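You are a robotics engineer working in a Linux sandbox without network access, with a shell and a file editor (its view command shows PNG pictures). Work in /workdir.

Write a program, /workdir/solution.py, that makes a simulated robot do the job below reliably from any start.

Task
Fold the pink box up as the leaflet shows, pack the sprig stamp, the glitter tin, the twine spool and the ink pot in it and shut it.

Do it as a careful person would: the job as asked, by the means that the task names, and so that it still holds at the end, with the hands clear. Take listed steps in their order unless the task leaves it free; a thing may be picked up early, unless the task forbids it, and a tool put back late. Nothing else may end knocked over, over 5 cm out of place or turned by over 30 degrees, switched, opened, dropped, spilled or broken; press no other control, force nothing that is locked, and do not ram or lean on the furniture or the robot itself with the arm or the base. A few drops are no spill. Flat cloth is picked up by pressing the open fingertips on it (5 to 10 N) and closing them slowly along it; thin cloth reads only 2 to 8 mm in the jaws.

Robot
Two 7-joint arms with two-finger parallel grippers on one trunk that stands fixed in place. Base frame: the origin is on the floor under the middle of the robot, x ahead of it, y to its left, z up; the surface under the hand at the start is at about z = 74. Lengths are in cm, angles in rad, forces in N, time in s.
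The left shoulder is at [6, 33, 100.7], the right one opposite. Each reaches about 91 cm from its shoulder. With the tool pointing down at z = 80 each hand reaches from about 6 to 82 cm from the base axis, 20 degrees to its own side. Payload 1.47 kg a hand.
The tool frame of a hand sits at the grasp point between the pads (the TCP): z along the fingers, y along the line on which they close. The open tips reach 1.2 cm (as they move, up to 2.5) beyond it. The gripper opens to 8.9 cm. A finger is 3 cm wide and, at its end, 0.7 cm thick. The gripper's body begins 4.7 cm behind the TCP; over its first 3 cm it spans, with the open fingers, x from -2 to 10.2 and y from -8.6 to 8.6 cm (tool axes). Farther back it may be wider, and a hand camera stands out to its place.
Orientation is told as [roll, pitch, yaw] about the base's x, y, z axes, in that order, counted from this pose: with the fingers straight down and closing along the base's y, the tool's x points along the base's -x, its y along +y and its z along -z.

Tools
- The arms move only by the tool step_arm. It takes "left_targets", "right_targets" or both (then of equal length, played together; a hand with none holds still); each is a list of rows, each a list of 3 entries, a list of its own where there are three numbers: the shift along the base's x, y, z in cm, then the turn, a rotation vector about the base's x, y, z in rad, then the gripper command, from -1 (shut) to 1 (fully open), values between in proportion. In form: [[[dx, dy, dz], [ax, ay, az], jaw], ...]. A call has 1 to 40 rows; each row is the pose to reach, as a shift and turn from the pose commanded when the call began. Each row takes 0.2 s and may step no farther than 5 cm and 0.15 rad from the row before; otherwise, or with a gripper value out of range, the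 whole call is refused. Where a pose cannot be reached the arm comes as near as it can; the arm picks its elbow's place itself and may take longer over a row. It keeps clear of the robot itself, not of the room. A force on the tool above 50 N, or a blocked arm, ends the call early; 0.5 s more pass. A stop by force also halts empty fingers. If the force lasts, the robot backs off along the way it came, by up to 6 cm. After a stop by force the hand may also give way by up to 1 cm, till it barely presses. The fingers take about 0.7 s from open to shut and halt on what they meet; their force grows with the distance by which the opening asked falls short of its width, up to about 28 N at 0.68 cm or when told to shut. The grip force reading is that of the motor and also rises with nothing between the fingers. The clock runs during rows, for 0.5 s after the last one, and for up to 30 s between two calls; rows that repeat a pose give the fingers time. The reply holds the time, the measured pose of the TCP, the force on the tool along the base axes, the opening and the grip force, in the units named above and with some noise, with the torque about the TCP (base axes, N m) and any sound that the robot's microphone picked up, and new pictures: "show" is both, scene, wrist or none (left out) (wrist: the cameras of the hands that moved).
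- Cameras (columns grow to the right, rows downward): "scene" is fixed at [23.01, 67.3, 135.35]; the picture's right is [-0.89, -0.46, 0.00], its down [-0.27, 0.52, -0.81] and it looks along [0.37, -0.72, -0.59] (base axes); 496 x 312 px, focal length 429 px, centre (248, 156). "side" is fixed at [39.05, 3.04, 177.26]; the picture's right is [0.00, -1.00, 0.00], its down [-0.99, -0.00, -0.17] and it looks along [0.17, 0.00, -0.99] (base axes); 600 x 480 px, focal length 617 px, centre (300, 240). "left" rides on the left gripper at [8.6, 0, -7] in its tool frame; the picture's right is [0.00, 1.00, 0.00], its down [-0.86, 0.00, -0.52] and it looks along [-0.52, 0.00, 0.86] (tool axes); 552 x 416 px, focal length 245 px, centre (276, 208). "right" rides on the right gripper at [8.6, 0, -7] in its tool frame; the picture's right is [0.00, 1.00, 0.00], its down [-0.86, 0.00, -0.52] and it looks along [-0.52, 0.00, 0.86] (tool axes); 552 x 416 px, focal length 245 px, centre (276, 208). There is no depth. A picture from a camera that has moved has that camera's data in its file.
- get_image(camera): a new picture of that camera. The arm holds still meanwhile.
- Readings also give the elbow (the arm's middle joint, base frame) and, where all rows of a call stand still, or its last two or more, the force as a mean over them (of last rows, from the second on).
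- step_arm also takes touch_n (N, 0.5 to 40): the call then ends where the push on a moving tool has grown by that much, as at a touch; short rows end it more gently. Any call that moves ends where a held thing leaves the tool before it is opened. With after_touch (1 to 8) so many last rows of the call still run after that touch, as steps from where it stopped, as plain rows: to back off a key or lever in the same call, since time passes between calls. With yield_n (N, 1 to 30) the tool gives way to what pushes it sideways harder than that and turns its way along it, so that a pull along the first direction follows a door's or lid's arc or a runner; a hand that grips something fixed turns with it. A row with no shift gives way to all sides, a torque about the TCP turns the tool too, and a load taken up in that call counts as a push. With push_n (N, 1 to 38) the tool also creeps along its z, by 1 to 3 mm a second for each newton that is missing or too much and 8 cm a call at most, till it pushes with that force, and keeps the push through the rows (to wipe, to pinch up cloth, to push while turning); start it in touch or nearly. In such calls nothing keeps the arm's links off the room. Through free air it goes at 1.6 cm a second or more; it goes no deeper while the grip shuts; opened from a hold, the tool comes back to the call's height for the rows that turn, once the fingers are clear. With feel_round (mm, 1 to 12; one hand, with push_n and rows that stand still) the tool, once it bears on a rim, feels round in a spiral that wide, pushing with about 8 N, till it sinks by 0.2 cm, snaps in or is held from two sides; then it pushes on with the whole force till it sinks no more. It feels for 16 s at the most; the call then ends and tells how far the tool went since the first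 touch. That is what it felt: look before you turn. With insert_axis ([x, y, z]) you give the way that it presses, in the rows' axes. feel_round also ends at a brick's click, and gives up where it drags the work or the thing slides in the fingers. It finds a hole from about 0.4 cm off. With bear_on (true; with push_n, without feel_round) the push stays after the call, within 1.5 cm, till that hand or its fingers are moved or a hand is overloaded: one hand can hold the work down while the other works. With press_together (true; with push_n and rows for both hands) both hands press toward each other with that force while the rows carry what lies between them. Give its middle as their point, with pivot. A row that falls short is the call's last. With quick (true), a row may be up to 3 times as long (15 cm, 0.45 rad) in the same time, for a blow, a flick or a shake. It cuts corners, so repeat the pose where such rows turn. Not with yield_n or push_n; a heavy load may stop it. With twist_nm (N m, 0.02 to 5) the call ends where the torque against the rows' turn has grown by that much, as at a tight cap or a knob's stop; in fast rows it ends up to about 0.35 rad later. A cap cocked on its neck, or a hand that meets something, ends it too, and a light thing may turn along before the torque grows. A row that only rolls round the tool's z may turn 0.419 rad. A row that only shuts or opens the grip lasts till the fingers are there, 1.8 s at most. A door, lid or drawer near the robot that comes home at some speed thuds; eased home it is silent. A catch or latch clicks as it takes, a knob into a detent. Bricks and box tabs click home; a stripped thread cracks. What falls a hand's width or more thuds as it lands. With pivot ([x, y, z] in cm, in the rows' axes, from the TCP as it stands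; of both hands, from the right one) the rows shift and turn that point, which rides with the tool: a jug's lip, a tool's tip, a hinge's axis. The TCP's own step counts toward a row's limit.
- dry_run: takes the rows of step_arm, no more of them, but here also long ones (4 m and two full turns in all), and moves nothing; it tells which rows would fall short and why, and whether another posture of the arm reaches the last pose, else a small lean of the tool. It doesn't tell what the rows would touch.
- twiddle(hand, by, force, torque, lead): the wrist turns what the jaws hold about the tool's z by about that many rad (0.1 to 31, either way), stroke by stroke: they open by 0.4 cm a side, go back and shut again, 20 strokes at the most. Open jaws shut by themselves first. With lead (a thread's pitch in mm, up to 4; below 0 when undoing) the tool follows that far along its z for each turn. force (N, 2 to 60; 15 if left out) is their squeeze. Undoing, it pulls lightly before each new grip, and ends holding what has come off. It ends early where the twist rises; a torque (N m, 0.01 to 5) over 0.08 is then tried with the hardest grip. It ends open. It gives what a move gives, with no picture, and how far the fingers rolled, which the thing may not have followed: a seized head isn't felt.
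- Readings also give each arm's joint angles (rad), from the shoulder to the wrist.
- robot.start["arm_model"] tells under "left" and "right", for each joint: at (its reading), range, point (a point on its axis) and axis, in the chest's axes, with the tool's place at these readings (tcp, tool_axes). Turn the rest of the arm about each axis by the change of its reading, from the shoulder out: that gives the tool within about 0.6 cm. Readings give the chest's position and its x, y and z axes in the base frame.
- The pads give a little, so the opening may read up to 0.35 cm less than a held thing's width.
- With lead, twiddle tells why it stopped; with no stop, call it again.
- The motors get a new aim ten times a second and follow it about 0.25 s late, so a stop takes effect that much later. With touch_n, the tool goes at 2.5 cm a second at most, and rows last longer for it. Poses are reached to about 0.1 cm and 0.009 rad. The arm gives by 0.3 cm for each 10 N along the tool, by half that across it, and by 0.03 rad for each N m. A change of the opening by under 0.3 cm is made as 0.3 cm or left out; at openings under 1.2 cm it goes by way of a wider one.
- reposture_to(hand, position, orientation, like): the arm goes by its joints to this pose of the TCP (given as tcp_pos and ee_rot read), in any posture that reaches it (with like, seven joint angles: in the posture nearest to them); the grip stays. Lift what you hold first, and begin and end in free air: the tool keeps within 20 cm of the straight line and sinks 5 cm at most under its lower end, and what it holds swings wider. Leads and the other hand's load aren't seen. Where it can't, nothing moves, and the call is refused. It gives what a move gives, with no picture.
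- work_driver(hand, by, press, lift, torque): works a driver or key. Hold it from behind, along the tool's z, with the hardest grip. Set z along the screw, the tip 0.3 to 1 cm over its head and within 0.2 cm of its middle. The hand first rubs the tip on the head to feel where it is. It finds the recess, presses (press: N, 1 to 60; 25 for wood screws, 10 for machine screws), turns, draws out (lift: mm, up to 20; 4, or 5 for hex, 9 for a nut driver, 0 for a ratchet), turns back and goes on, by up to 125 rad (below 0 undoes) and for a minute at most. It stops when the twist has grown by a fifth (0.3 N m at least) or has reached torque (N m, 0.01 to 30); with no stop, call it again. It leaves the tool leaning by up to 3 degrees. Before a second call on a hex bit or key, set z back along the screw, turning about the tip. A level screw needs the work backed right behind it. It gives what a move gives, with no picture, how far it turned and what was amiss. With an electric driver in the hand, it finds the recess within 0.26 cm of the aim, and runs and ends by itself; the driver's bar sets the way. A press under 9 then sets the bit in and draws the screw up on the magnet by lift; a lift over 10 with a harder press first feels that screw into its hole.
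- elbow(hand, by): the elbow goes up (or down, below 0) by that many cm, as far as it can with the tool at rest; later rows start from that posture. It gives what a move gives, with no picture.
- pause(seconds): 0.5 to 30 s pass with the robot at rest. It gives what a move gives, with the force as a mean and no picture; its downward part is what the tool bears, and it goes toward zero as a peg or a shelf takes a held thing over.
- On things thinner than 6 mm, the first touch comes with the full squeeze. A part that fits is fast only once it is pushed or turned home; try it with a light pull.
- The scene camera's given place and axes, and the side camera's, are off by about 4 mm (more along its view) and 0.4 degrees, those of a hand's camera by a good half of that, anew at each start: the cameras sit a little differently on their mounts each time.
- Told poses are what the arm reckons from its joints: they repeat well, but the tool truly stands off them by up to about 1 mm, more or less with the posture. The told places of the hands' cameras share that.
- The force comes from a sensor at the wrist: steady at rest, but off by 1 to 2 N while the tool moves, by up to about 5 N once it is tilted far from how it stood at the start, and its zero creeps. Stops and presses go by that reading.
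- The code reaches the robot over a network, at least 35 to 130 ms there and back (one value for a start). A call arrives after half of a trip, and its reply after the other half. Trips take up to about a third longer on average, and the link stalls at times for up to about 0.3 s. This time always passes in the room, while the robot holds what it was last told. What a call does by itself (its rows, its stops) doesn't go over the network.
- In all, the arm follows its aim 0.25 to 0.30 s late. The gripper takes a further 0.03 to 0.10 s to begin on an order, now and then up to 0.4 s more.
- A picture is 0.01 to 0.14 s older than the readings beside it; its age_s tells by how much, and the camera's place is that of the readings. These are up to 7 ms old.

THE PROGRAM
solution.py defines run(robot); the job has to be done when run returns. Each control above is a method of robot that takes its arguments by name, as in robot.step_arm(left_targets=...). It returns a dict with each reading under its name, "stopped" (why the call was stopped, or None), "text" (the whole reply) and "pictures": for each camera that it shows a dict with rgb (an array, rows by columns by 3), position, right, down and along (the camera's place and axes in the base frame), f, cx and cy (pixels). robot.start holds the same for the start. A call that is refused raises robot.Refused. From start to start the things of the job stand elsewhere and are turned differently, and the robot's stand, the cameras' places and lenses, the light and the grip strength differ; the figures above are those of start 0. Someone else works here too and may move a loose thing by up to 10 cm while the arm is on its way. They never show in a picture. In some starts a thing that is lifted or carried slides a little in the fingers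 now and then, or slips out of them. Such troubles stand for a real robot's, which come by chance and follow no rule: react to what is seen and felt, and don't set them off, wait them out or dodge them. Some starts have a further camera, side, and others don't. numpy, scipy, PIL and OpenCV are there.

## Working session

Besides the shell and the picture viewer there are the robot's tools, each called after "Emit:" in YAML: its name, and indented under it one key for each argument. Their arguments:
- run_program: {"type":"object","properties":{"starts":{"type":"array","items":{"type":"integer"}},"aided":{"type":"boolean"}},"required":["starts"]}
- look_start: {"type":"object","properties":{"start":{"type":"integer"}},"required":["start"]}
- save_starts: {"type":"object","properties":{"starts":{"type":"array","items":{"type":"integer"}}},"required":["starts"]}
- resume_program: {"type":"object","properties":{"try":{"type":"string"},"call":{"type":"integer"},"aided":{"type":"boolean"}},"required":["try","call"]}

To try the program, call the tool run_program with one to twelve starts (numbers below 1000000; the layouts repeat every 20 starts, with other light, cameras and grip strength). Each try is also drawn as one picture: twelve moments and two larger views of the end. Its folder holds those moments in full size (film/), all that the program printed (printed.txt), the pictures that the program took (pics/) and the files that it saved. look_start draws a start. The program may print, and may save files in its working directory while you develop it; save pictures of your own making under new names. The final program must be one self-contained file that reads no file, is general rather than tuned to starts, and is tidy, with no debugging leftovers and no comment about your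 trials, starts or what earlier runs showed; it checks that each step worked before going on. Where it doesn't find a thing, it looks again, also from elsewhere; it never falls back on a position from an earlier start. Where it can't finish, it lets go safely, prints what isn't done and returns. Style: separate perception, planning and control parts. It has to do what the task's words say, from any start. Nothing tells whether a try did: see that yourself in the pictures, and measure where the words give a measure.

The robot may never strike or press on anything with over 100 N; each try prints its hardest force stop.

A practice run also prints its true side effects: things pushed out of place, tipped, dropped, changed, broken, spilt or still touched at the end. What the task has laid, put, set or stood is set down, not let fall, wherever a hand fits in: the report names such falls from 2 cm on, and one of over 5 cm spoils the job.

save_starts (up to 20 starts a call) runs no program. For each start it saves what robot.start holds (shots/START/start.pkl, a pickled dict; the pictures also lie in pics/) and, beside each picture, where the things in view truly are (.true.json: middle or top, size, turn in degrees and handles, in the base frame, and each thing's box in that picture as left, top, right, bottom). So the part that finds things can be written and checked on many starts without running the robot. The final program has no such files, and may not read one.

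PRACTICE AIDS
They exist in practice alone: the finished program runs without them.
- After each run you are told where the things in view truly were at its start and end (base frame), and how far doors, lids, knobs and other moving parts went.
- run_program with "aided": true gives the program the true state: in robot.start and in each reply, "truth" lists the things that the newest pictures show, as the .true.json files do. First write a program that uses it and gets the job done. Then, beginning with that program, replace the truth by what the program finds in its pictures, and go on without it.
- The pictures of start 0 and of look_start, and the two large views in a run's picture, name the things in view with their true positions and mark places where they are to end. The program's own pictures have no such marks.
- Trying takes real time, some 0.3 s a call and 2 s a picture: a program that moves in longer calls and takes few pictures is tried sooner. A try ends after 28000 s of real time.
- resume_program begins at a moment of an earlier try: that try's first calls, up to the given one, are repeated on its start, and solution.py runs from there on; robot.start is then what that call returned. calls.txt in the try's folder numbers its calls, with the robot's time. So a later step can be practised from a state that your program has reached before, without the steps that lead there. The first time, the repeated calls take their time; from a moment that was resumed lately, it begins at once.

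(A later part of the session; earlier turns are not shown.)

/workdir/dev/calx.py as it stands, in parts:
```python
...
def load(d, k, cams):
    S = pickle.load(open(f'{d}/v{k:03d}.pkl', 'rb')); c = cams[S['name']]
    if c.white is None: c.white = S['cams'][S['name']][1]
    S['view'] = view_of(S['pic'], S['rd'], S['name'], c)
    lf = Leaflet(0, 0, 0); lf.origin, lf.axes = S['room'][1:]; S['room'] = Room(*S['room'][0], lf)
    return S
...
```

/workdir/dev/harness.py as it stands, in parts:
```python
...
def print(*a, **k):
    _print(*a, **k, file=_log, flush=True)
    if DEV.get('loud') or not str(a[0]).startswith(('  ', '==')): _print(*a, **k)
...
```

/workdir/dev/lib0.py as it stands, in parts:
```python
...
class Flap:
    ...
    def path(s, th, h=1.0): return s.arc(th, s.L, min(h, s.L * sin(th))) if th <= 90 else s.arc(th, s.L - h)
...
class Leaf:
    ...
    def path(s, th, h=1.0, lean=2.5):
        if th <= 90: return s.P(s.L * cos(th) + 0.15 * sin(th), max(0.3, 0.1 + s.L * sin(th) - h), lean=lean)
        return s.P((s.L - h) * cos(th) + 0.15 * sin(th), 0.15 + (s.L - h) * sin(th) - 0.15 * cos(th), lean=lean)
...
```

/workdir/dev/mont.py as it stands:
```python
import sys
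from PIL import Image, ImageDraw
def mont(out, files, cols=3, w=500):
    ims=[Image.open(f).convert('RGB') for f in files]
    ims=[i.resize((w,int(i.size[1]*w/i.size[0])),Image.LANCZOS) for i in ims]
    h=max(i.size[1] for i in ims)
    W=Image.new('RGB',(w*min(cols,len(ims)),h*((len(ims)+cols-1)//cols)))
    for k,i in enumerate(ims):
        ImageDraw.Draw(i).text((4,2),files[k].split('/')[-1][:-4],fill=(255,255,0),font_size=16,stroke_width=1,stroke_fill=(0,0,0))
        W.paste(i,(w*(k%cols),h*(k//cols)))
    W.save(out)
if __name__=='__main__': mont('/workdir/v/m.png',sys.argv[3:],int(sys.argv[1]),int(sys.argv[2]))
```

View /workdir/v/m.png

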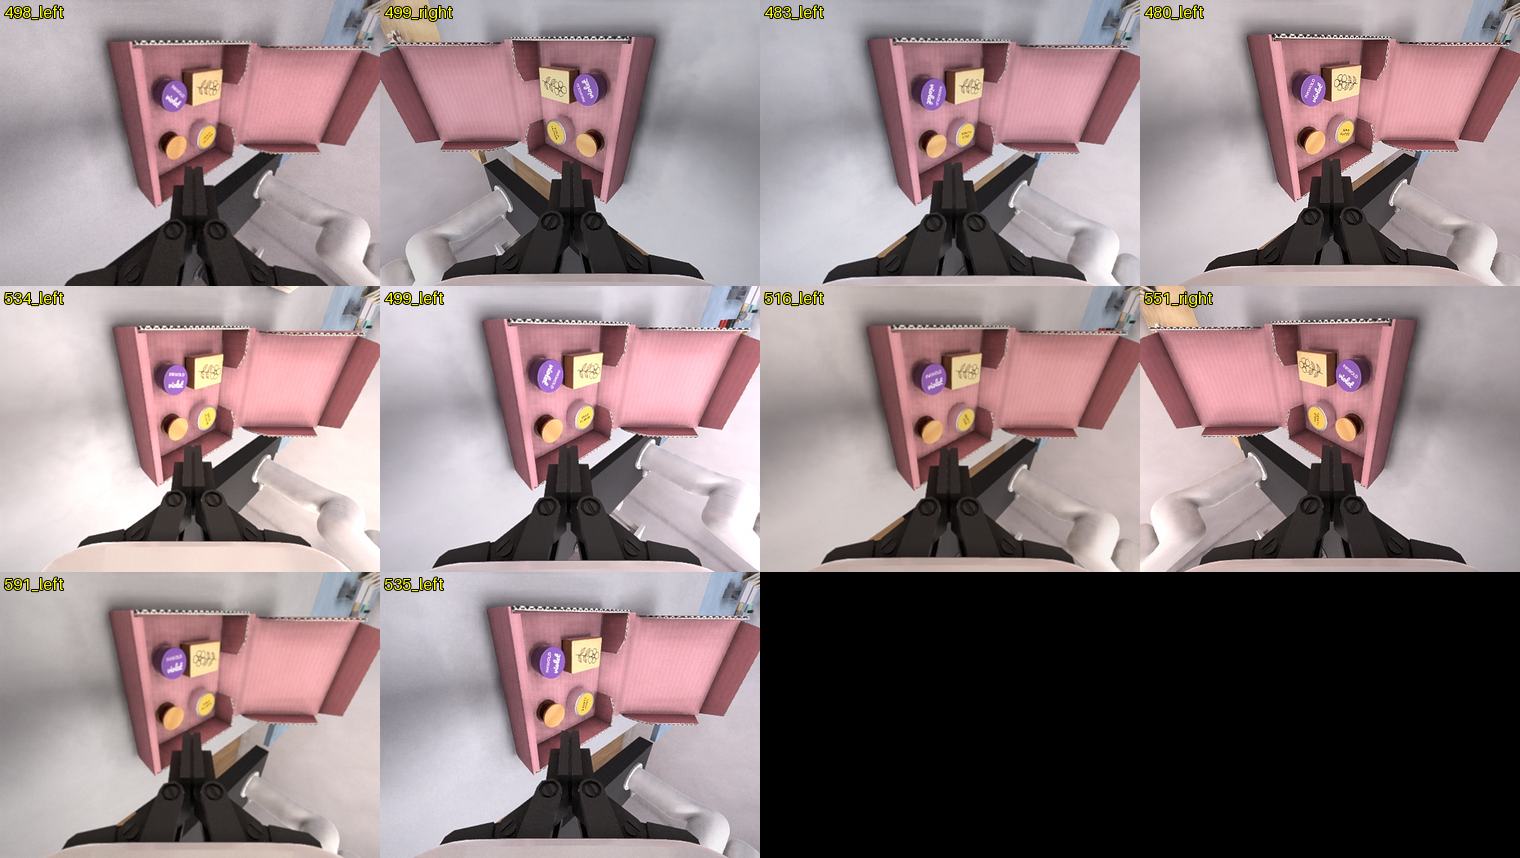

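```bash
cd /workdir && for s in 122 125 131 124 128; do echo == $s; python3 - <<EOF
import glob, json, os
fs=sorted(glob.glob('runs/095_start$s/pics/*.png'))
out=[]
for f in fs:
    j=json.load(open(f[:-4]+'.json'))
    p=j.get('position') or j.get('pos')
    if p and ('left' in f or 'right' in f) and 86<p[2]<93 and j['along'][2]<-0.8:
        out.append((os.path.basename(f)[:-4],[round(x,1) for x in p]))
print(out)
EOF
done
```

```text
== 122
[('013_left', [53.0, 16.2, 92.6]), ('027_left', [51.9, 12.4, 92.5]), ('073_left', [45.6, 11.7, 91.4]), ('086_left', [45.9, 11.8, 91.4]), ('090_left', [41.3, 11.5, 91.4]), ('103_left', [41.1, 11.5, 91.4]), ('117_right', [47.2, 2.4, 91.4]), ('129_right', [47.0, 2.4, 91.5]), ('132_right', [40.3, 2.1, 91.5]), ('145_right', [40.3, 2.0, 91.4]), ('159_left', [51.9, 11.4, 92.5]), ('173_left', [52.4, 8.2, 91.7]), ('180_left', [34.2, 7.8, 91.6]), ('217_right', [39.8, -10.7, 90.2]), ('307_right', [49.6, -24.9, 92.4]), ('314_right', [49.9, -24.6, 92.4]), ('328_right', [39.5, -25.1, 92.4]), ('334_right', [39.4, -25.0, 92.3]), ('348_right', [53.2, -28.0, 92.5]), ('383_right', [60.9, -31.6, 89.7]), ('422_left', [59.0, 34.7, 89.7]), ('442_right', [61.6, -19.3, 89.8]), ('465_left', [46.9, 31.9, 89.8]), ('477_left', [54.7, 29.1, 89.8])]
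== 125
[('014_right', [57.8, -20.2, 89.8]), ('031_left', [60.3, 19.6, 92.6]), ('080_left', [52.2, 10.8, 91.4]), ('093_left', [52.5, 10.9, 91.4]), ('097_left', [47.8, 10.9, 91.5]), ('110_left', [47.7, 10.9, 91.4]), ('124_right', [53.3, 1.4, 91.3]), ('136_right', [53.2, 1.4, 91.4]), ('139_right', [46.4, 1.2, 91.4]), ('152_right', [46.4, 1.4, 91.4]), ('169_left', [59.1, 7.3, 91.7]), ('176_left', [40.7, 7.4, 91.7]), ('213_right', [46.2, -11.3, 90.2]), ('302_right', [55.6, -25.8, 92.4]), ('309_right', [55.9, -25.7, 92.4]), ('323_right', [45.7, -26.0, 92.3]), ('330_right', [45.5, -26.0, 92.4]), ('343_right', [59.3, -29.2, 92.5]), ('369_right', [65.8, -31.2, 89.8]), ('408_left', [61.5, 23.9, 89.7]), ('421_left', [58.0, 35.1, 89.7]), ('440_right', [69.2, -24.4, 89.8]), ('460_left', [56.1, 32.4, 89.8])]
== 131
[('011_right', [53.4, -16.3, 89.8]), ('028_right', [55.0, -15.6, 89.7]), ('045_left', [63.6, 14.9, 89.8]), ('063_left', [60.0, 20.6, 92.5]), ('079_left', [61.6, 9.7, 92.6]), ('126_left', [55.8, 8.7, 91.3]), ('139_left', [56.0, 8.8, 91.3]), ('143_left', [51.4, 8.7, 91.3]), ('155_left', [51.5, 8.6, 91.4]), ('171_right', [57.3, -0.6, 91.4]), ('183_right', [57.0, -0.7, 91.3]), ('186_right', [50.4, -1.0, 91.4]), ('198_right', [50.4, -1.0, 91.3]), ('218_left', [63.0, 5.6, 91.6]), ('225_left', [44.6, 4.8, 91.6]), ('262_right', [50.6, -13.7, 90.3]), ('359_right', [58.9, -28.5, 92.5]), ('366_right', [59.1, -28.2, 92.4]), ('380_right', [48.8, -28.4, 92.3]), ('386_right', [48.8, -28.2, 92.4]), ('400_right', [62.2, -31.8, 92.5]), ('435_right', [48.2, -34.0, 89.8]), ('447_right', [56.3, -34.8, 89.7]), ('470_left', [64.7, 32.9, 89.7]), ('492_right', [62.9, -36.2, 89.7]), ('514_left', [55.5, 33.3, 89.8])]
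== 124
[('011_right', [55.5, -21.8, 89.8]), ('026_right', [49.5, -27.0, 89.8]), ('042_right', [42.5, -23.0, 89.7]), ('059_left', [55.1, 16.2, 92.6]), ('106_left', [50.5, 10.7, 91.3]), ('119_left', [50.7, 10.8, 91.4]), ('123_left', [46.1, 10.8, 91.3]), ('135_left', [46.1, 10.7, 91.3]), ('149_right', [51.6, 1.5, 91.4]), ('161_right', [51.4, 1.5, 91.4]), ('164_right', [44.5, 1.5, 91.4]), ('176_right', [44.7, 1.5, 91.3]), ('195_left', [57.5, 7.1, 91.6]), ('202_left', [39.0, 7.2, 91.6]), ('239_right', [44.2, -11.3, 90.1]), ('325_right', [53.7, -26.0, 92.3]), ('332_right', [54.0, -25.9, 92.4]), ('345_right', [43.8, -26.1, 92.4]), ('352_right', [43.6, -26.1, 92.3]), ('366_right', [57.4, -29.4, 92.5]), ('401_right', [30.6, -34.0, 89.8]), ('420_left', [50.5, 27.1, 89.6]), ('440_right', [57.9, -30.2, 89.8]), ('463_left', [49.2, 33.8, 89.8])]
== 128
[('011_right', [68.1, -25.7, 89.7]), ('027_right', [39.1, -17.0, 89.7]), ('042_right', [39.5, -17.0, 89.8]), ('059_left', [55.8, 9.1, 92.6]), ('075_left', [59.9, 7.8, 92.6]), ('088_left', [58.7, 8.6, 92.5]), ('130_left', [58.5, 8.8, 92.6]), ('144_left', [51.9, 9.8, 91.5]), ('157_left', [52.2, 10.1, 91.5]), ('160_left', [47.5, 10.3, 91.4]), ('172_left', [47.4, 10.2, 91.5]), ('185_right', [52.7, 0.5, 91.4]), ('197_right', [52.6, 0.4, 91.5]), ('200_right', [45.9, 0.6, 91.4]), ('212_right', [45.8, 0.4, 91.4]), ('230_left', [58.8, 6.2, 91.6]), ('237_left', [40.4, 7.0, 91.7]), ('273_right', [45.1, -12.0, 90.2]), ('358_right', [54.1, -26.9, 92.4]), ('365_right', [54.2, -26.8, 92.4]), ('378_right', [44.1, -26.7, 92.4]), ('385_right', [43.8, -26.4, 92.4]), ('398_right', [57.5, -30.4, 92.5]), ('424_right', [70.4, -34.6, 89.7]), ('443_left', [70.7, 27.4, 89.7]), ('463_right', [36.1, -31.7, 89.8]), ('486_left', [56.1, 22.8, 89.8])]
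```

```bash
cd /workdir && cat > /tmp/pos.py <<'EOF'
import json, sys, os, glob
sys.path.insert(0,'/workdir')
import numpy as np
from PIL import Image
for s, names in ((125,['408_left','421_left']),(131,['435_right','447_right']),(122,['465_left','477_left']),(124,['026_right','042_right'])):
    print(s, names)
EOF
python3 dev/mont.py 4 380 runs/095_start125/pics/408_left.png runs/095_start125/pics/421_left.png runs/095_start131/pics/435_right.png runs/095_start131/pics/447_right.png runs/095_start122/pics/465_left.png runs/095_start122/pics/477_left.png runs/095_start124/pics/026_right.png runs/095_start124/pics/042_right.png; ls runs/095_start128/pics | head -40 | grep png | paste - - - - - - - -; ls runs/095_start125/pics | grep png | sed -n '/^40/,/^43/p' | paste - - - - - - - -
```

```text
000_left.png	000_right.png	000_scene.png	000_side.png	006_left.png	007_right.png	011_right.png	027_right.png
037_left.png	038_right.png	042_right.png	059_left.png	069_left.png	070_right.png	075_left.png	083_left.png
084_right.png	088_left.png	096_left.png	097_right.png				
404_left.png	405_right.png	408_left.png	416_left.png	417_right.png	421_left.png	426_right.png	428_right.png
436_left.png							
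```

View /workdir/v/m.png

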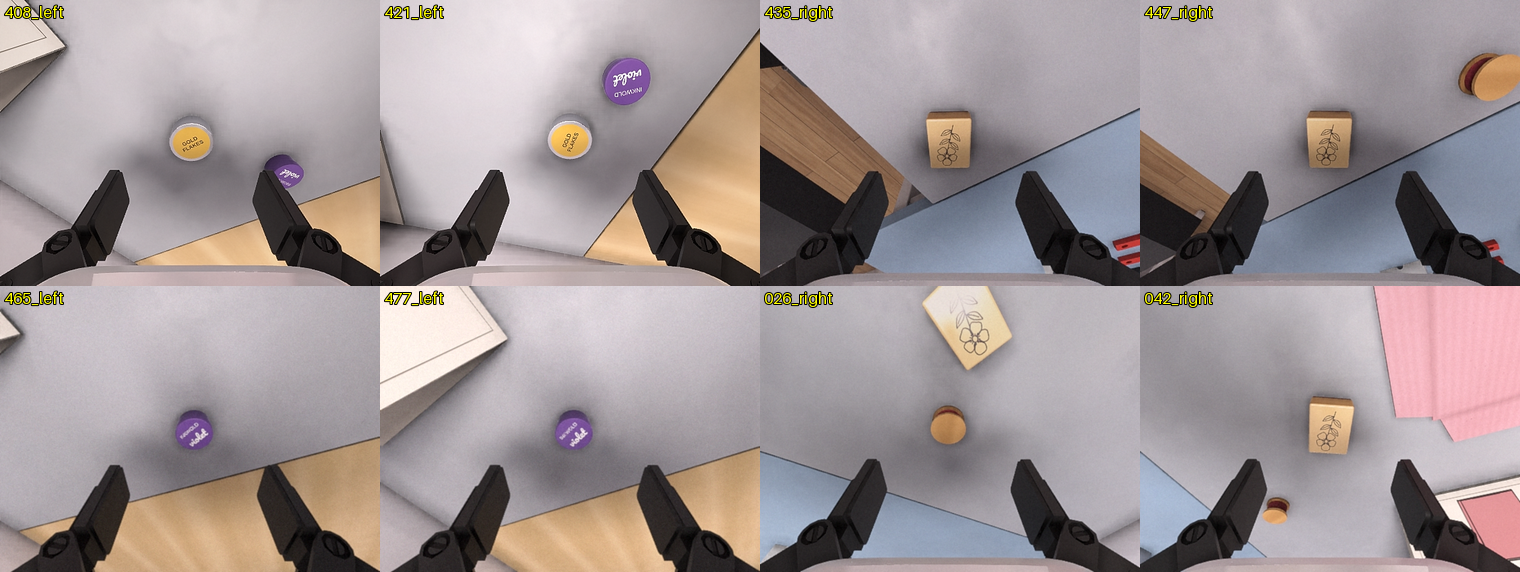

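```bash
cd /workdir && P=runs/095_start128/pics; python3 dev/mont.py 3 500 $P/006_left.png $P/007_right.png $P/027_right.png $P/037_left.png $P/038_right.png $P/042_right.png; grep -n "def find_items" -B75 -A60 src/b_perception.py
```

```text
304-        inner += [middle + rim - grown * gap for gap in (0.6, 1.6)]
305-        outer += [middle + rim + grown * gap for gap in (0.6, 1.0)]
306-    spots = np.vstack(inner + outer)
307-    signs = np.repeat([1.0, -1.0], len(spots) // 2) / len(spots)
308-    votes = [((2 * view.pink - 1) * view.trust).astype(np.float32) for view in views]
309-
310-    def scores(places):
311-        points = np.array([Leaflet(**place).on_board(spots) for place in places])
312-        return sum(view.sample(image, view.pixels(points)) for view, image in zip(views, votes)) @ signs
313-
314-    places = [{'x': edge + depth, 'y': y, 'yaw': yaw} for depth in np.arange(24.0, 50.0, 1.5)
315-              for y in np.arange(-18.0, 18.1, 1.5) for yaw in (-8.0, 0.0, 8.0)]
316-    results = [climb(lambda place: scores([place])[0], places[k], {'x': 1.0, 'y': 1.0, 'yaw': 4.0}, 3)
317-               for k in np.argsort(-scores(places))[:5]]
318-    place, score = max(results, key=lambda result: result[1])
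319-    return Leaflet(**place) if score > 0.3 else None
320-
321-
322-class ItemFinder:
323-    """Finds the items by their colour and tells them apart by hue and silhouette."""
324-    HUES = {'sprig stamp': (0.15, 0.6), 'glitter tin': (-0.2, 0.4), 'twine spool': (0.5, 2.0)}
325-    COLOURED = {'sprig stamp': (1.0, 0.0), 'glitter tin': (0.92, 1.0), 'twine spool': (1.0, 0.0),
326-                'ink pot': (1.0, 0.45)}
327-
328-    def __init__(self, view, room):
329-        self.view, self.room = view, room
330-        self.allowed = view.clear & (view.paint([room.leaflet.board(0.3)]) == 0)
331-
332-    def find(self):
333-        view, items = self.view, []
334-        for colour, names in ((view.purple, ['ink pot']), (view.warm, list(self.HUES))):
335-            mask = cv2.morphologyEx((colour & self.allowed).astype(np.uint8), cv2.MORPH_OPEN, np.ones((2, 2)))
336-            mask = cv2.morphologyEx(mask, cv2.MORPH_CLOSE, np.ones((5, 5)))
337-            _, labels, stats, _ = cv2.connectedComponentsWithStats(mask)
338-            for label in np.flatnonzero(stats[1:, cv2.CC_STAT_AREA] > 30) + 1:
339-                items.append(self._identify((labels == label) & colour, names))
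340-        return [item for item in items if item and item.score > 0.45]
341-
342-    def _identify(self, blob, names):
343-        view = self.view
344-        hull = cv2.convexHull(np.argwhere(blob)[:, ::-1].astype(np.float32))
345-        eye, axes = view.placement()
346-        spot = view.ground(np.argwhere(blob).mean(0)[::-1], 1.2)
347-        area = cv2.contourArea(hull) * ((spot - eye) @ axes[:, 2] / view.focal) ** 2
348-        if not (3 < area < 90 and self.room.on_table(spot, 0.5)):
349-            return None
350-        filled = cv2.fillConvexPoly(np.zeros(view.size, np.uint8), hull.astype(np.int32), 1)
351-        rim = cv2.dilate(filled, np.ones((9, 9))) > cv2.dilate(filled, np.ones((5, 5)))
352-        if (view.warm & self.allowed)[rim].mean() > 0.4:
353-            return None
354-        unclipped = blob & ~view.clipped
355-        sample = unclipped if unclipped.sum() > 0.15 * blob.sum() else blob
356-        hue = np.median(view.redder[sample]) / np.median(-view.bluer[sample])
357-        item = max((self._match(name, hull, spot, hue) for name in names), key=lambda match: match.score)
358-        return item._replace(score=item.score * self.allowed[rim].mean())
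359-
360-    def _match(self, name, hull, spot, hue):
361-        shape, (share, bottom) = ITEMS[name], self.COLOURED[name]
362-        levels = [UP * shape.height * bottom, UP * shape.height]
363-        area = cv2.contourArea(hull)
364-
365-        def overlap(place):
366-            ring = share * footprint(shape, place['yaw']) + vec(place['x'], place['y'], TABLE_Z)
367-            model = cv2.convexHull(self.view.pixels(np.vstack([ring + z for z in levels])).astype(np.float32))
368-            common = cv2.intersectConvexConvex(hull, model)[0]
369-            return common / (area + cv2.contourArea(model) - common)
370-
371-        steps = {'x': 0.6, 'y': 0.6, **({} if shape.round else {'yaw': 10.0})}
372-        starts = [{'x': spot[0], 'y': spot[1], 'yaw': yaw} for yaw in range(0, 1 if shape.round else 180, 15)]
373-        place, score = climb(overlap, max(starts, key=overlap), steps)
374-        low, high = self.HUES.get(name, (hue, hue))
375-        score -= min(0.3, 2 * max(low - hue, hue - high, 0))
376-        return Item(name, vec(place['x'], place['y'], TABLE_Z), place['yaw'], score)
377-
378-
379:def find_items(views, room):
380-    """The best sighting at each place, of four items at the most."""
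381-    items = []
382-    for item in sorted((item for view in views for item in ItemFinder(view, room).find()), key=lambda i: -i.score):
383-        if all(np.linalg.norm(item.position - other.position) > 3.2 for other in items):
384-            items.append(item)
385-    return items[:len(ITEMS)]
```

View /workdir/v/m.png

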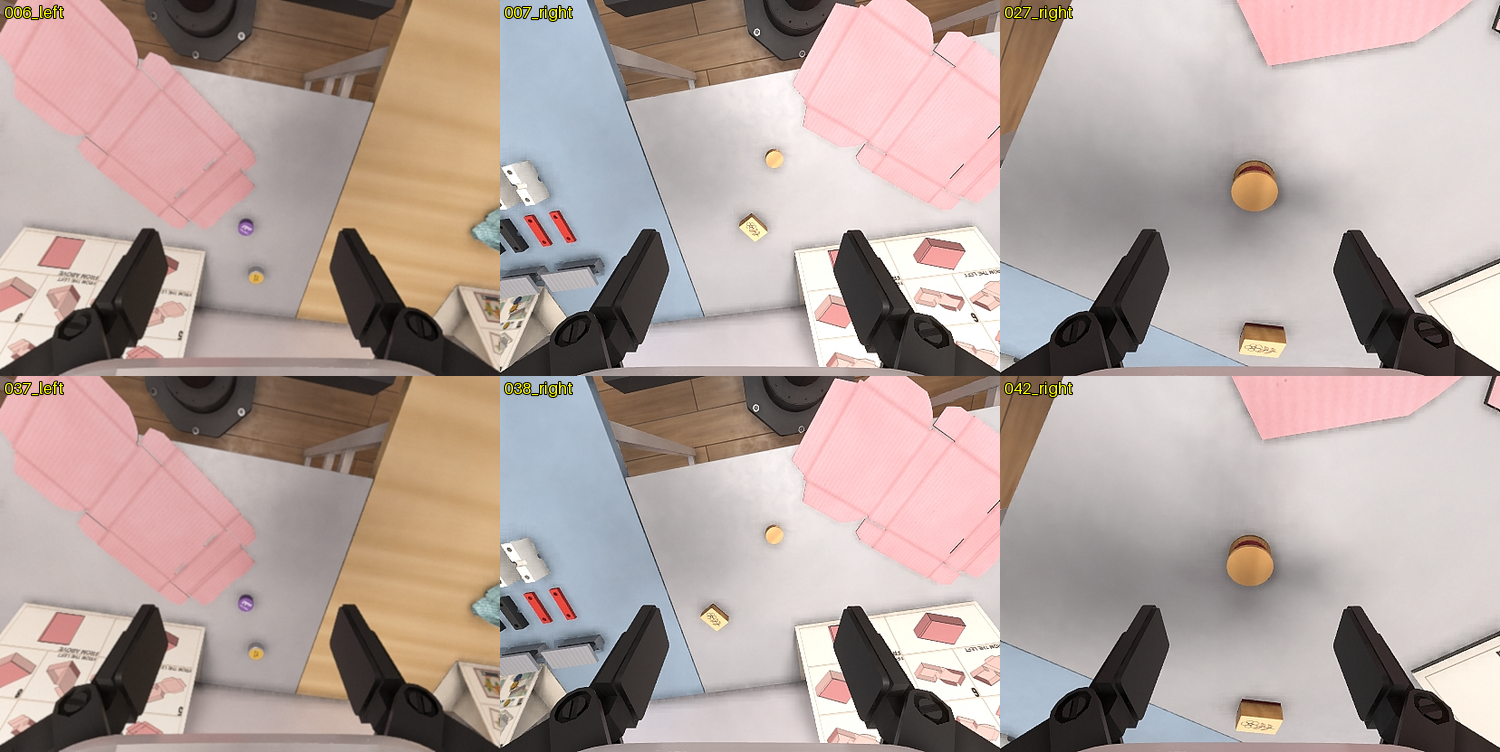

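```bash
cd /workdir && cat src/f_bench.py && grep -n "ITEMS = " -B6 -A10 src/a_geometry.py
```

```text
class Bench:
    """What is known about the table, and the moves and looks that all steps share."""
    SEARCH_POSES = [(52, 36, 34, 15, 0), (44, 16, 34, 0, -8), (56, 22, 30, 35, -10)]

    def __init__(self, robot):
        self.arms = Arms(robot)
        self.eyes = Eyes(robot, self.arms)
        self.room = None
        self.box = Box({'x': 0.0, 'y': 0.0, 'yaw': 90.0})
        self.items = []
        self.packed = False

    @property
    def front_hand(self):
        return 'right' if sin(self.box['yaw']) > 0 else 'left'

    @property
    def lid_hand(self):
        return 'left' if sin(self.box['yaw']) > 0 else 'right'

    def obstacles(self, without=None):
        return Obstacles(self.room, self.box, [item for item in self.items if item is not without])

    def way_to(self, hand, goal):
        start = self.arms.aim[hand]
        if self.room:
            return travel_path(hand, start, goal, self.obstacles())
        return through(hand, [start, at_height(start, 32), goal])

    def is_resting(self, hand):
        return np.linalg.norm(self.arms.aim[hand].position - rest_pose(hand).position) < 1

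    def travel(self, hand, goal):
        """Goes to a pose through free air; by way of the resting place if the arm's posture calls for it."""
        if not (self.is_resting(hand) or self.arms.reaches(hand, self.way_to(hand, goal), skips=3)):
            self.rest(hand)
        self.arms.glide({hand: self.way_to(hand, goal)})

    def rest(self, *hands):
        """An arm that cannot turn its hand to the resting pose rises straight up and goes on by its joints."""
        arms = self.arms
        ways = {hand: self.way_to(hand, rest_pose(hand)) for hand in hands if not self.is_resting(hand)}
        stuck = [hand for hand, way in ways.items() if not arms.reaches(hand, way, skips=3)]
        ways.update({hand: [at_height(arms.aim[hand], 33)] for hand in stuck})
        arms.move_both({hand: dwell(way, 1) for hand, way in ways.items()})
        for hand in ways:
            if arms.pose(hand).position[2] > TABLE_Z + 25 and (hand in stuck or arms.is_wound(hand)):
                arms.unwind(hand, rest_pose(hand))
        arms.glide({hand: [rest_pose(hand)] for hand in stuck})

    def overviews(self):
        """Yields a growing list of views: from the resting hands, then from elsewhere."""
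        self.rest(*HANDS)
        views = [self.eyes.view(hand) for hand in HANDS]
        yield views
        for x, y, height, yaw, pitch in self.SEARCH_POSES:
            for hand, s in HANDS.items():
                goal = Pose(vec(x, s * y, TABLE_Z + height), orientation(s * yaw, pitch), OPEN)
                self.arms.glide({hand: between(hand, self.arms.aim[hand], goal)})
                views = views + [self.eyes.view(hand)]
                self.rest(hand)
            yield views
        yield views + [self.eyes.view(name) for name in self.eyes.cameras if name not in HANDS]

    def survey(self, *choices):
        """Finds the table, the box and the items afresh. Each list of choices names creases to measure."""
        spreads = {'x': 2.0, 'y': 2.0, 'yaw': 6.0, **{name: 12.0 for options in choices for name in options[0]}}
        missing = 'the table or the leaflet'
        for views in self.overviews():
            self.room = self.room or find_room(views)
            if not self.room:
                continue
            finder, missing = BoxFinder(views, self.room), 'the box'
            box = finder.by_area(self.box, spreads, choices)
            if finder.agreement(box) < 0.93:
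                guesses = [box.moved(0, -3), box.moved(0, 3), finder.anywhere(self.box)]
                box = max([box] + [finder.by_area(guess, spreads, choices) for guess in guesses], key=finder.agreement)
            fit = finder.by_edges(box, box, spreads)
            if fit.agreement < 0.75:
                continue
            self.box, missing = Box(fit.box.values), 'an item'
            if self.packed:
                return
            self.items = find_items(views, self.room)
            if len(self.items) == len(ITEMS):
                return
        raise Setback(missing + ' is not to be seen')

    def look(self, hand, *choices, drift=0.5, earlier=()):
        """Trues the box's place by a hand's camera, and measures the creases that the choices name."""
        creases = [name for options in choices for name in options[0]]
        spreads = {'x': drift, 'y': drift, 'yaw': 3 * drift, **dict.fromkeys(creases, 10.0)}
        finder = BoxFinder([*earlier, self.eyes.view(hand)], self.room)
        rough = finder.by_area(self.box, spreads, choices)
        fit = finder.by_edges(rough, self.box.having({name: rough[name] for name in creases}), spreads)
        if fit.agreement < 0.75 or np.linalg.norm(fit.box.origin - self.box.origin) > 2.5:
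            raise Setback('the box is not where it was')
        self.box = fit.box
        return fit

    def expect(self, creases):
        self.box = self.box.having(creases)

    def let_up(self, hand, height=6.0):
        self.arms.move(hand, easing_off(self.arms.pose(hand)._replace(opening=self.arms.aim[hand].opening), height))

    def calibrate(self, hand):
        """Finds how a hand's camera sits on its mount, from views of the flat blank from several sides."""
        self.rest(*HANDS)
        s, camera, views = HANDS[hand], self.eyes.cameras[hand], [self.eyes.view(hand)]
        for x, y, height, yaw, pitch in ((-6, 10, 20, 0, 15), (-2, 2, 16, 90, 20), (-8, 8, 14, 170, 12)):
            self.travel(hand, Pose(vec(self.box['x'] + x, s * y, TABLE_Z + height), orientation(s * yaw, pitch), OPEN))
            views.append(self.eyes.view(hand))
        self.rest(hand)
        fit = BoxFinder(views, self.room).by_edges(self.box, self.box, {'x': 1.0, 'y': 1.0, 'yaw': 3.0}, [camera])
        if min(BoxFinder([view], self.room).agreement(fit.box) for view in views[1:]) < 0.85:
            camera.mount = np.zeros(6)
            raise Setback('the views of the blank disagree')
        self.box = fit.box
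27-TOOL_DOWN = np.diag([-1.0, 1.0, -1.0])
28-
29-Pose = namedtuple('Pose', 'position rotation opening load', defaults=[None])
30-Panel = namedtuple('Panel', 'parent hinge outward outline')
31-Shape = namedtuple('Shape', 'width length height round')
32-
33:ITEMS = {
34-    'sprig stamp': Shape(4.0, 5.5, 2.2, False),
35-    'glitter tin': Shape(4.3, 4.3, 2.0, True),
36-    'twine spool': Shape(3.4, 3.4, 2.0, True),
37-    'ink pot': Shape(3.6, 3.6, 2.1, True),
38-}
39-
40-
41-def vec(*values):
42-    return np.array(values, float)
43-
```

```bash
cd /workdir && ls dev && sed -n 1,110p src/b_perception.py && grep -n "class Eyes" -A32 src/e_control.py
```

```text
build.sh
calx.py
calx2.py
colstat.py
e1.py
e10.py
e11.py
e12.py
e13.py
e14.py
e15.py
e16.py
e17.py
e18.py
e19.py
e2.py
e20.py
e3.py
e4.py
e5.py
e6.py
e7.py
e8.py
e9.py
ed.py
edges.py
edges2.py
edges3.py
fitc.py
geo.py
harness.py
ik.py
kin.py
layouts.py
lg.sh
lib0.py
load.py
mont.py
ov.py
plot.py
pr.sh
q.py
res.py
st.sh
t1.py
t2.py
t3.py
t4.py
t_order.py
t_side.py
top.py
x.py


# ======================================================================================
# Perception
# ======================================================================================

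Item = namedtuple('Item', 'name position yaw score')
Fit = namedtuple('Fit', 'box agreement spread')


class Camera:
    """What has been learnt about one camera: its error on the mount and the table's colour in it."""
    MOUNT_SPREAD = (0.25, 0.25, 0.3, 0.25, 0.25, 0.25)

    def __init__(self):
        self.mount = np.zeros(6)
        self.white = None


class View:
    """One picture with its geometry, its colour maps and a mask of what the hands hide."""

    def __init__(self, picture, camera, own=None, others=()):
        self.camera = camera
        self.told_eye = np.array(picture['position'], float)
        self.told_axes = np.array([picture['right'], picture['down'], picture['along']], float).T
        self.focal = float(picture['f'])
        self.centre = vec(picture['cx'], picture['cy']) - 0.5
        rgb = cv2.GaussianBlur(np.asarray(picture['rgb'], np.float32), (0, 0), 0.7)
        self.size = rgb.shape[:2]
        self._mask_hands(rgb, own, others)
        if camera.white is None:
            camera.white = self._table_colour(rgb)
        self._map_colours(rgb)

    def placement(self, mount=None):
        mount = self.camera.mount if mount is None else mount
        return self.told_eye + self.told_axes @ mount[:3], self.told_axes @ spin(np.radians(mount[3:]))

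    def pixels(self, points, mount=None):
        eye, axes = self.placement(mount)
        return self._flatten((points - eye) @ axes)

    def _flatten(self, local):
        return local[..., :2] / np.maximum(local[..., 2:], 1e-3) * self.focal + self.centre

    def ground(self, pixel, height):
        """The point at a height above the table that is seen at a pixel."""
        eye, axes = self.placement()
        ray = axes @ np.append((pixel - self.centre) / self.focal, 1)
        return eye + ray * (TABLE_Z + height - eye[2]) / min(ray[2], -1e-3)

    def sample(self, image, pixels):
        flat = np.clip(pixels, -9, 9999).reshape(-1, 2).astype(np.float32)
        grid = np.resize(flat, (-(-len(flat) // 1000) * 1000, 2)).reshape(-1, 1000, 2)
        values = cv2.remap(np.asarray(image, np.float32), grid, None, cv2.INTER_LINEAR)
        return values.ravel()[:len(flat)].reshape(pixels.shape[:-1])

    def paint(self, polygons, shrink=1):
        """A mask of flat polygons, cut off where they pass behind the camera."""
        eye, axes = self.placement()
        mask = np.zeros((self.size[0] // shrink, self.size[1] // shrink), np.uint8)
        for polygon in polygons:
            local = (polygon - eye) @ axes
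            if local[:, 2].min() < 1:
                kept = []
                for a, b in zip(local, np.roll(local, -1, 0)):
                    if a[2] >= 1:
                        kept.append(a)
                    if (a[2] >= 1) != (b[2] >= 1):
                        kept.append(a + (b - a) * (1 - a[2]) / (b[2] - a[2]))
                local = np.array(kept)
            if len(local) > 2:
                corners = (self._flatten(local) + 0.5) / shrink - 0.5
                cv2.fillPoly(mask, [np.round(corners * 8).astype(np.int32)], 1, shift=3)
        return mask

    def paint_hulls(self, clouds):
        eye, axes = self.placement()
        mask = np.zeros(self.size, np.uint8)
        for cloud in clouds:
            local = (cloud - eye) @ axes
            local = local[local[:, 2] > 1]
            if len(local) > 2:
                hull = cv2.convexHull(np.round(self._flatten(local) * 8).astype(np.int32))
                cv2.fillConvexPoly(mask, hull, 1, shift=3)
        return mask

    def _mask_hands(self, rgb, own, others):
        clouds = [part for pose in others for part in hand_parts(pose)]
        hidden = self.paint_hulls(clouds + (hand_parts(own)[:4] if own else []))
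        if own:
            hidden[int(0.88 * self.size[0]):] = 1
        self.clear = cv2.dilate(hidden, np.ones((11, 11), np.uint8)) == 0
        self.clear[[0, -1], :] = self.clear[:, [0, -1]] = False

    def _table_colour(self, rgb):
        """The least red part of the surface before the robot is the bare table."""
        pixels = self.pixels(block((44, 62), (-45, 45), (TABLE_Z, TABLE_Z), 1.0))
        pixels = pixels[self.sample(self.clear, pixels) > 0.99]
        smooth = cv2.GaussianBlur(rgb, (0, 0), 2.0)
        colours = np.stack([self.sample(smooth[..., k], pixels) for k in range(3)], 1)
        order = np.argsort(colours[:, 0] / (colours[:, 1] + 1))
        return np.median(colours[order[len(order) // 20:len(order) // 3]], 0)

    def _map_colours(self, rgb):
        """The card is the table's grey with a third more red, as far as the picture has room for it."""
        white = self.camera.white
        red, green, blue = (rgb * (white[1] / white) + 4).transpose(2, 0, 1).astype(np.float32)
        self.redder, self.bluer = np.log(red / green), np.log(blue / green)
159:class Eyes:
160-    """Takes pictures and turns them into views."""
161-
162-    def __init__(self, robot, arms):
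163-        self.robot, self.arms = robot, arms
164-        self.cameras = {name: Camera() for name in robot.start['pictures']}
165-
166-    def view(self, name):
167-        picture = self.robot.get_image(camera=name)['pictures'][name]
168-        return View(picture, self.cameras[name], self.arms.pose(name) if name in HANDS else None,
169-                    [self.arms.pose(hand) for hand in HANDS if hand != name])
```

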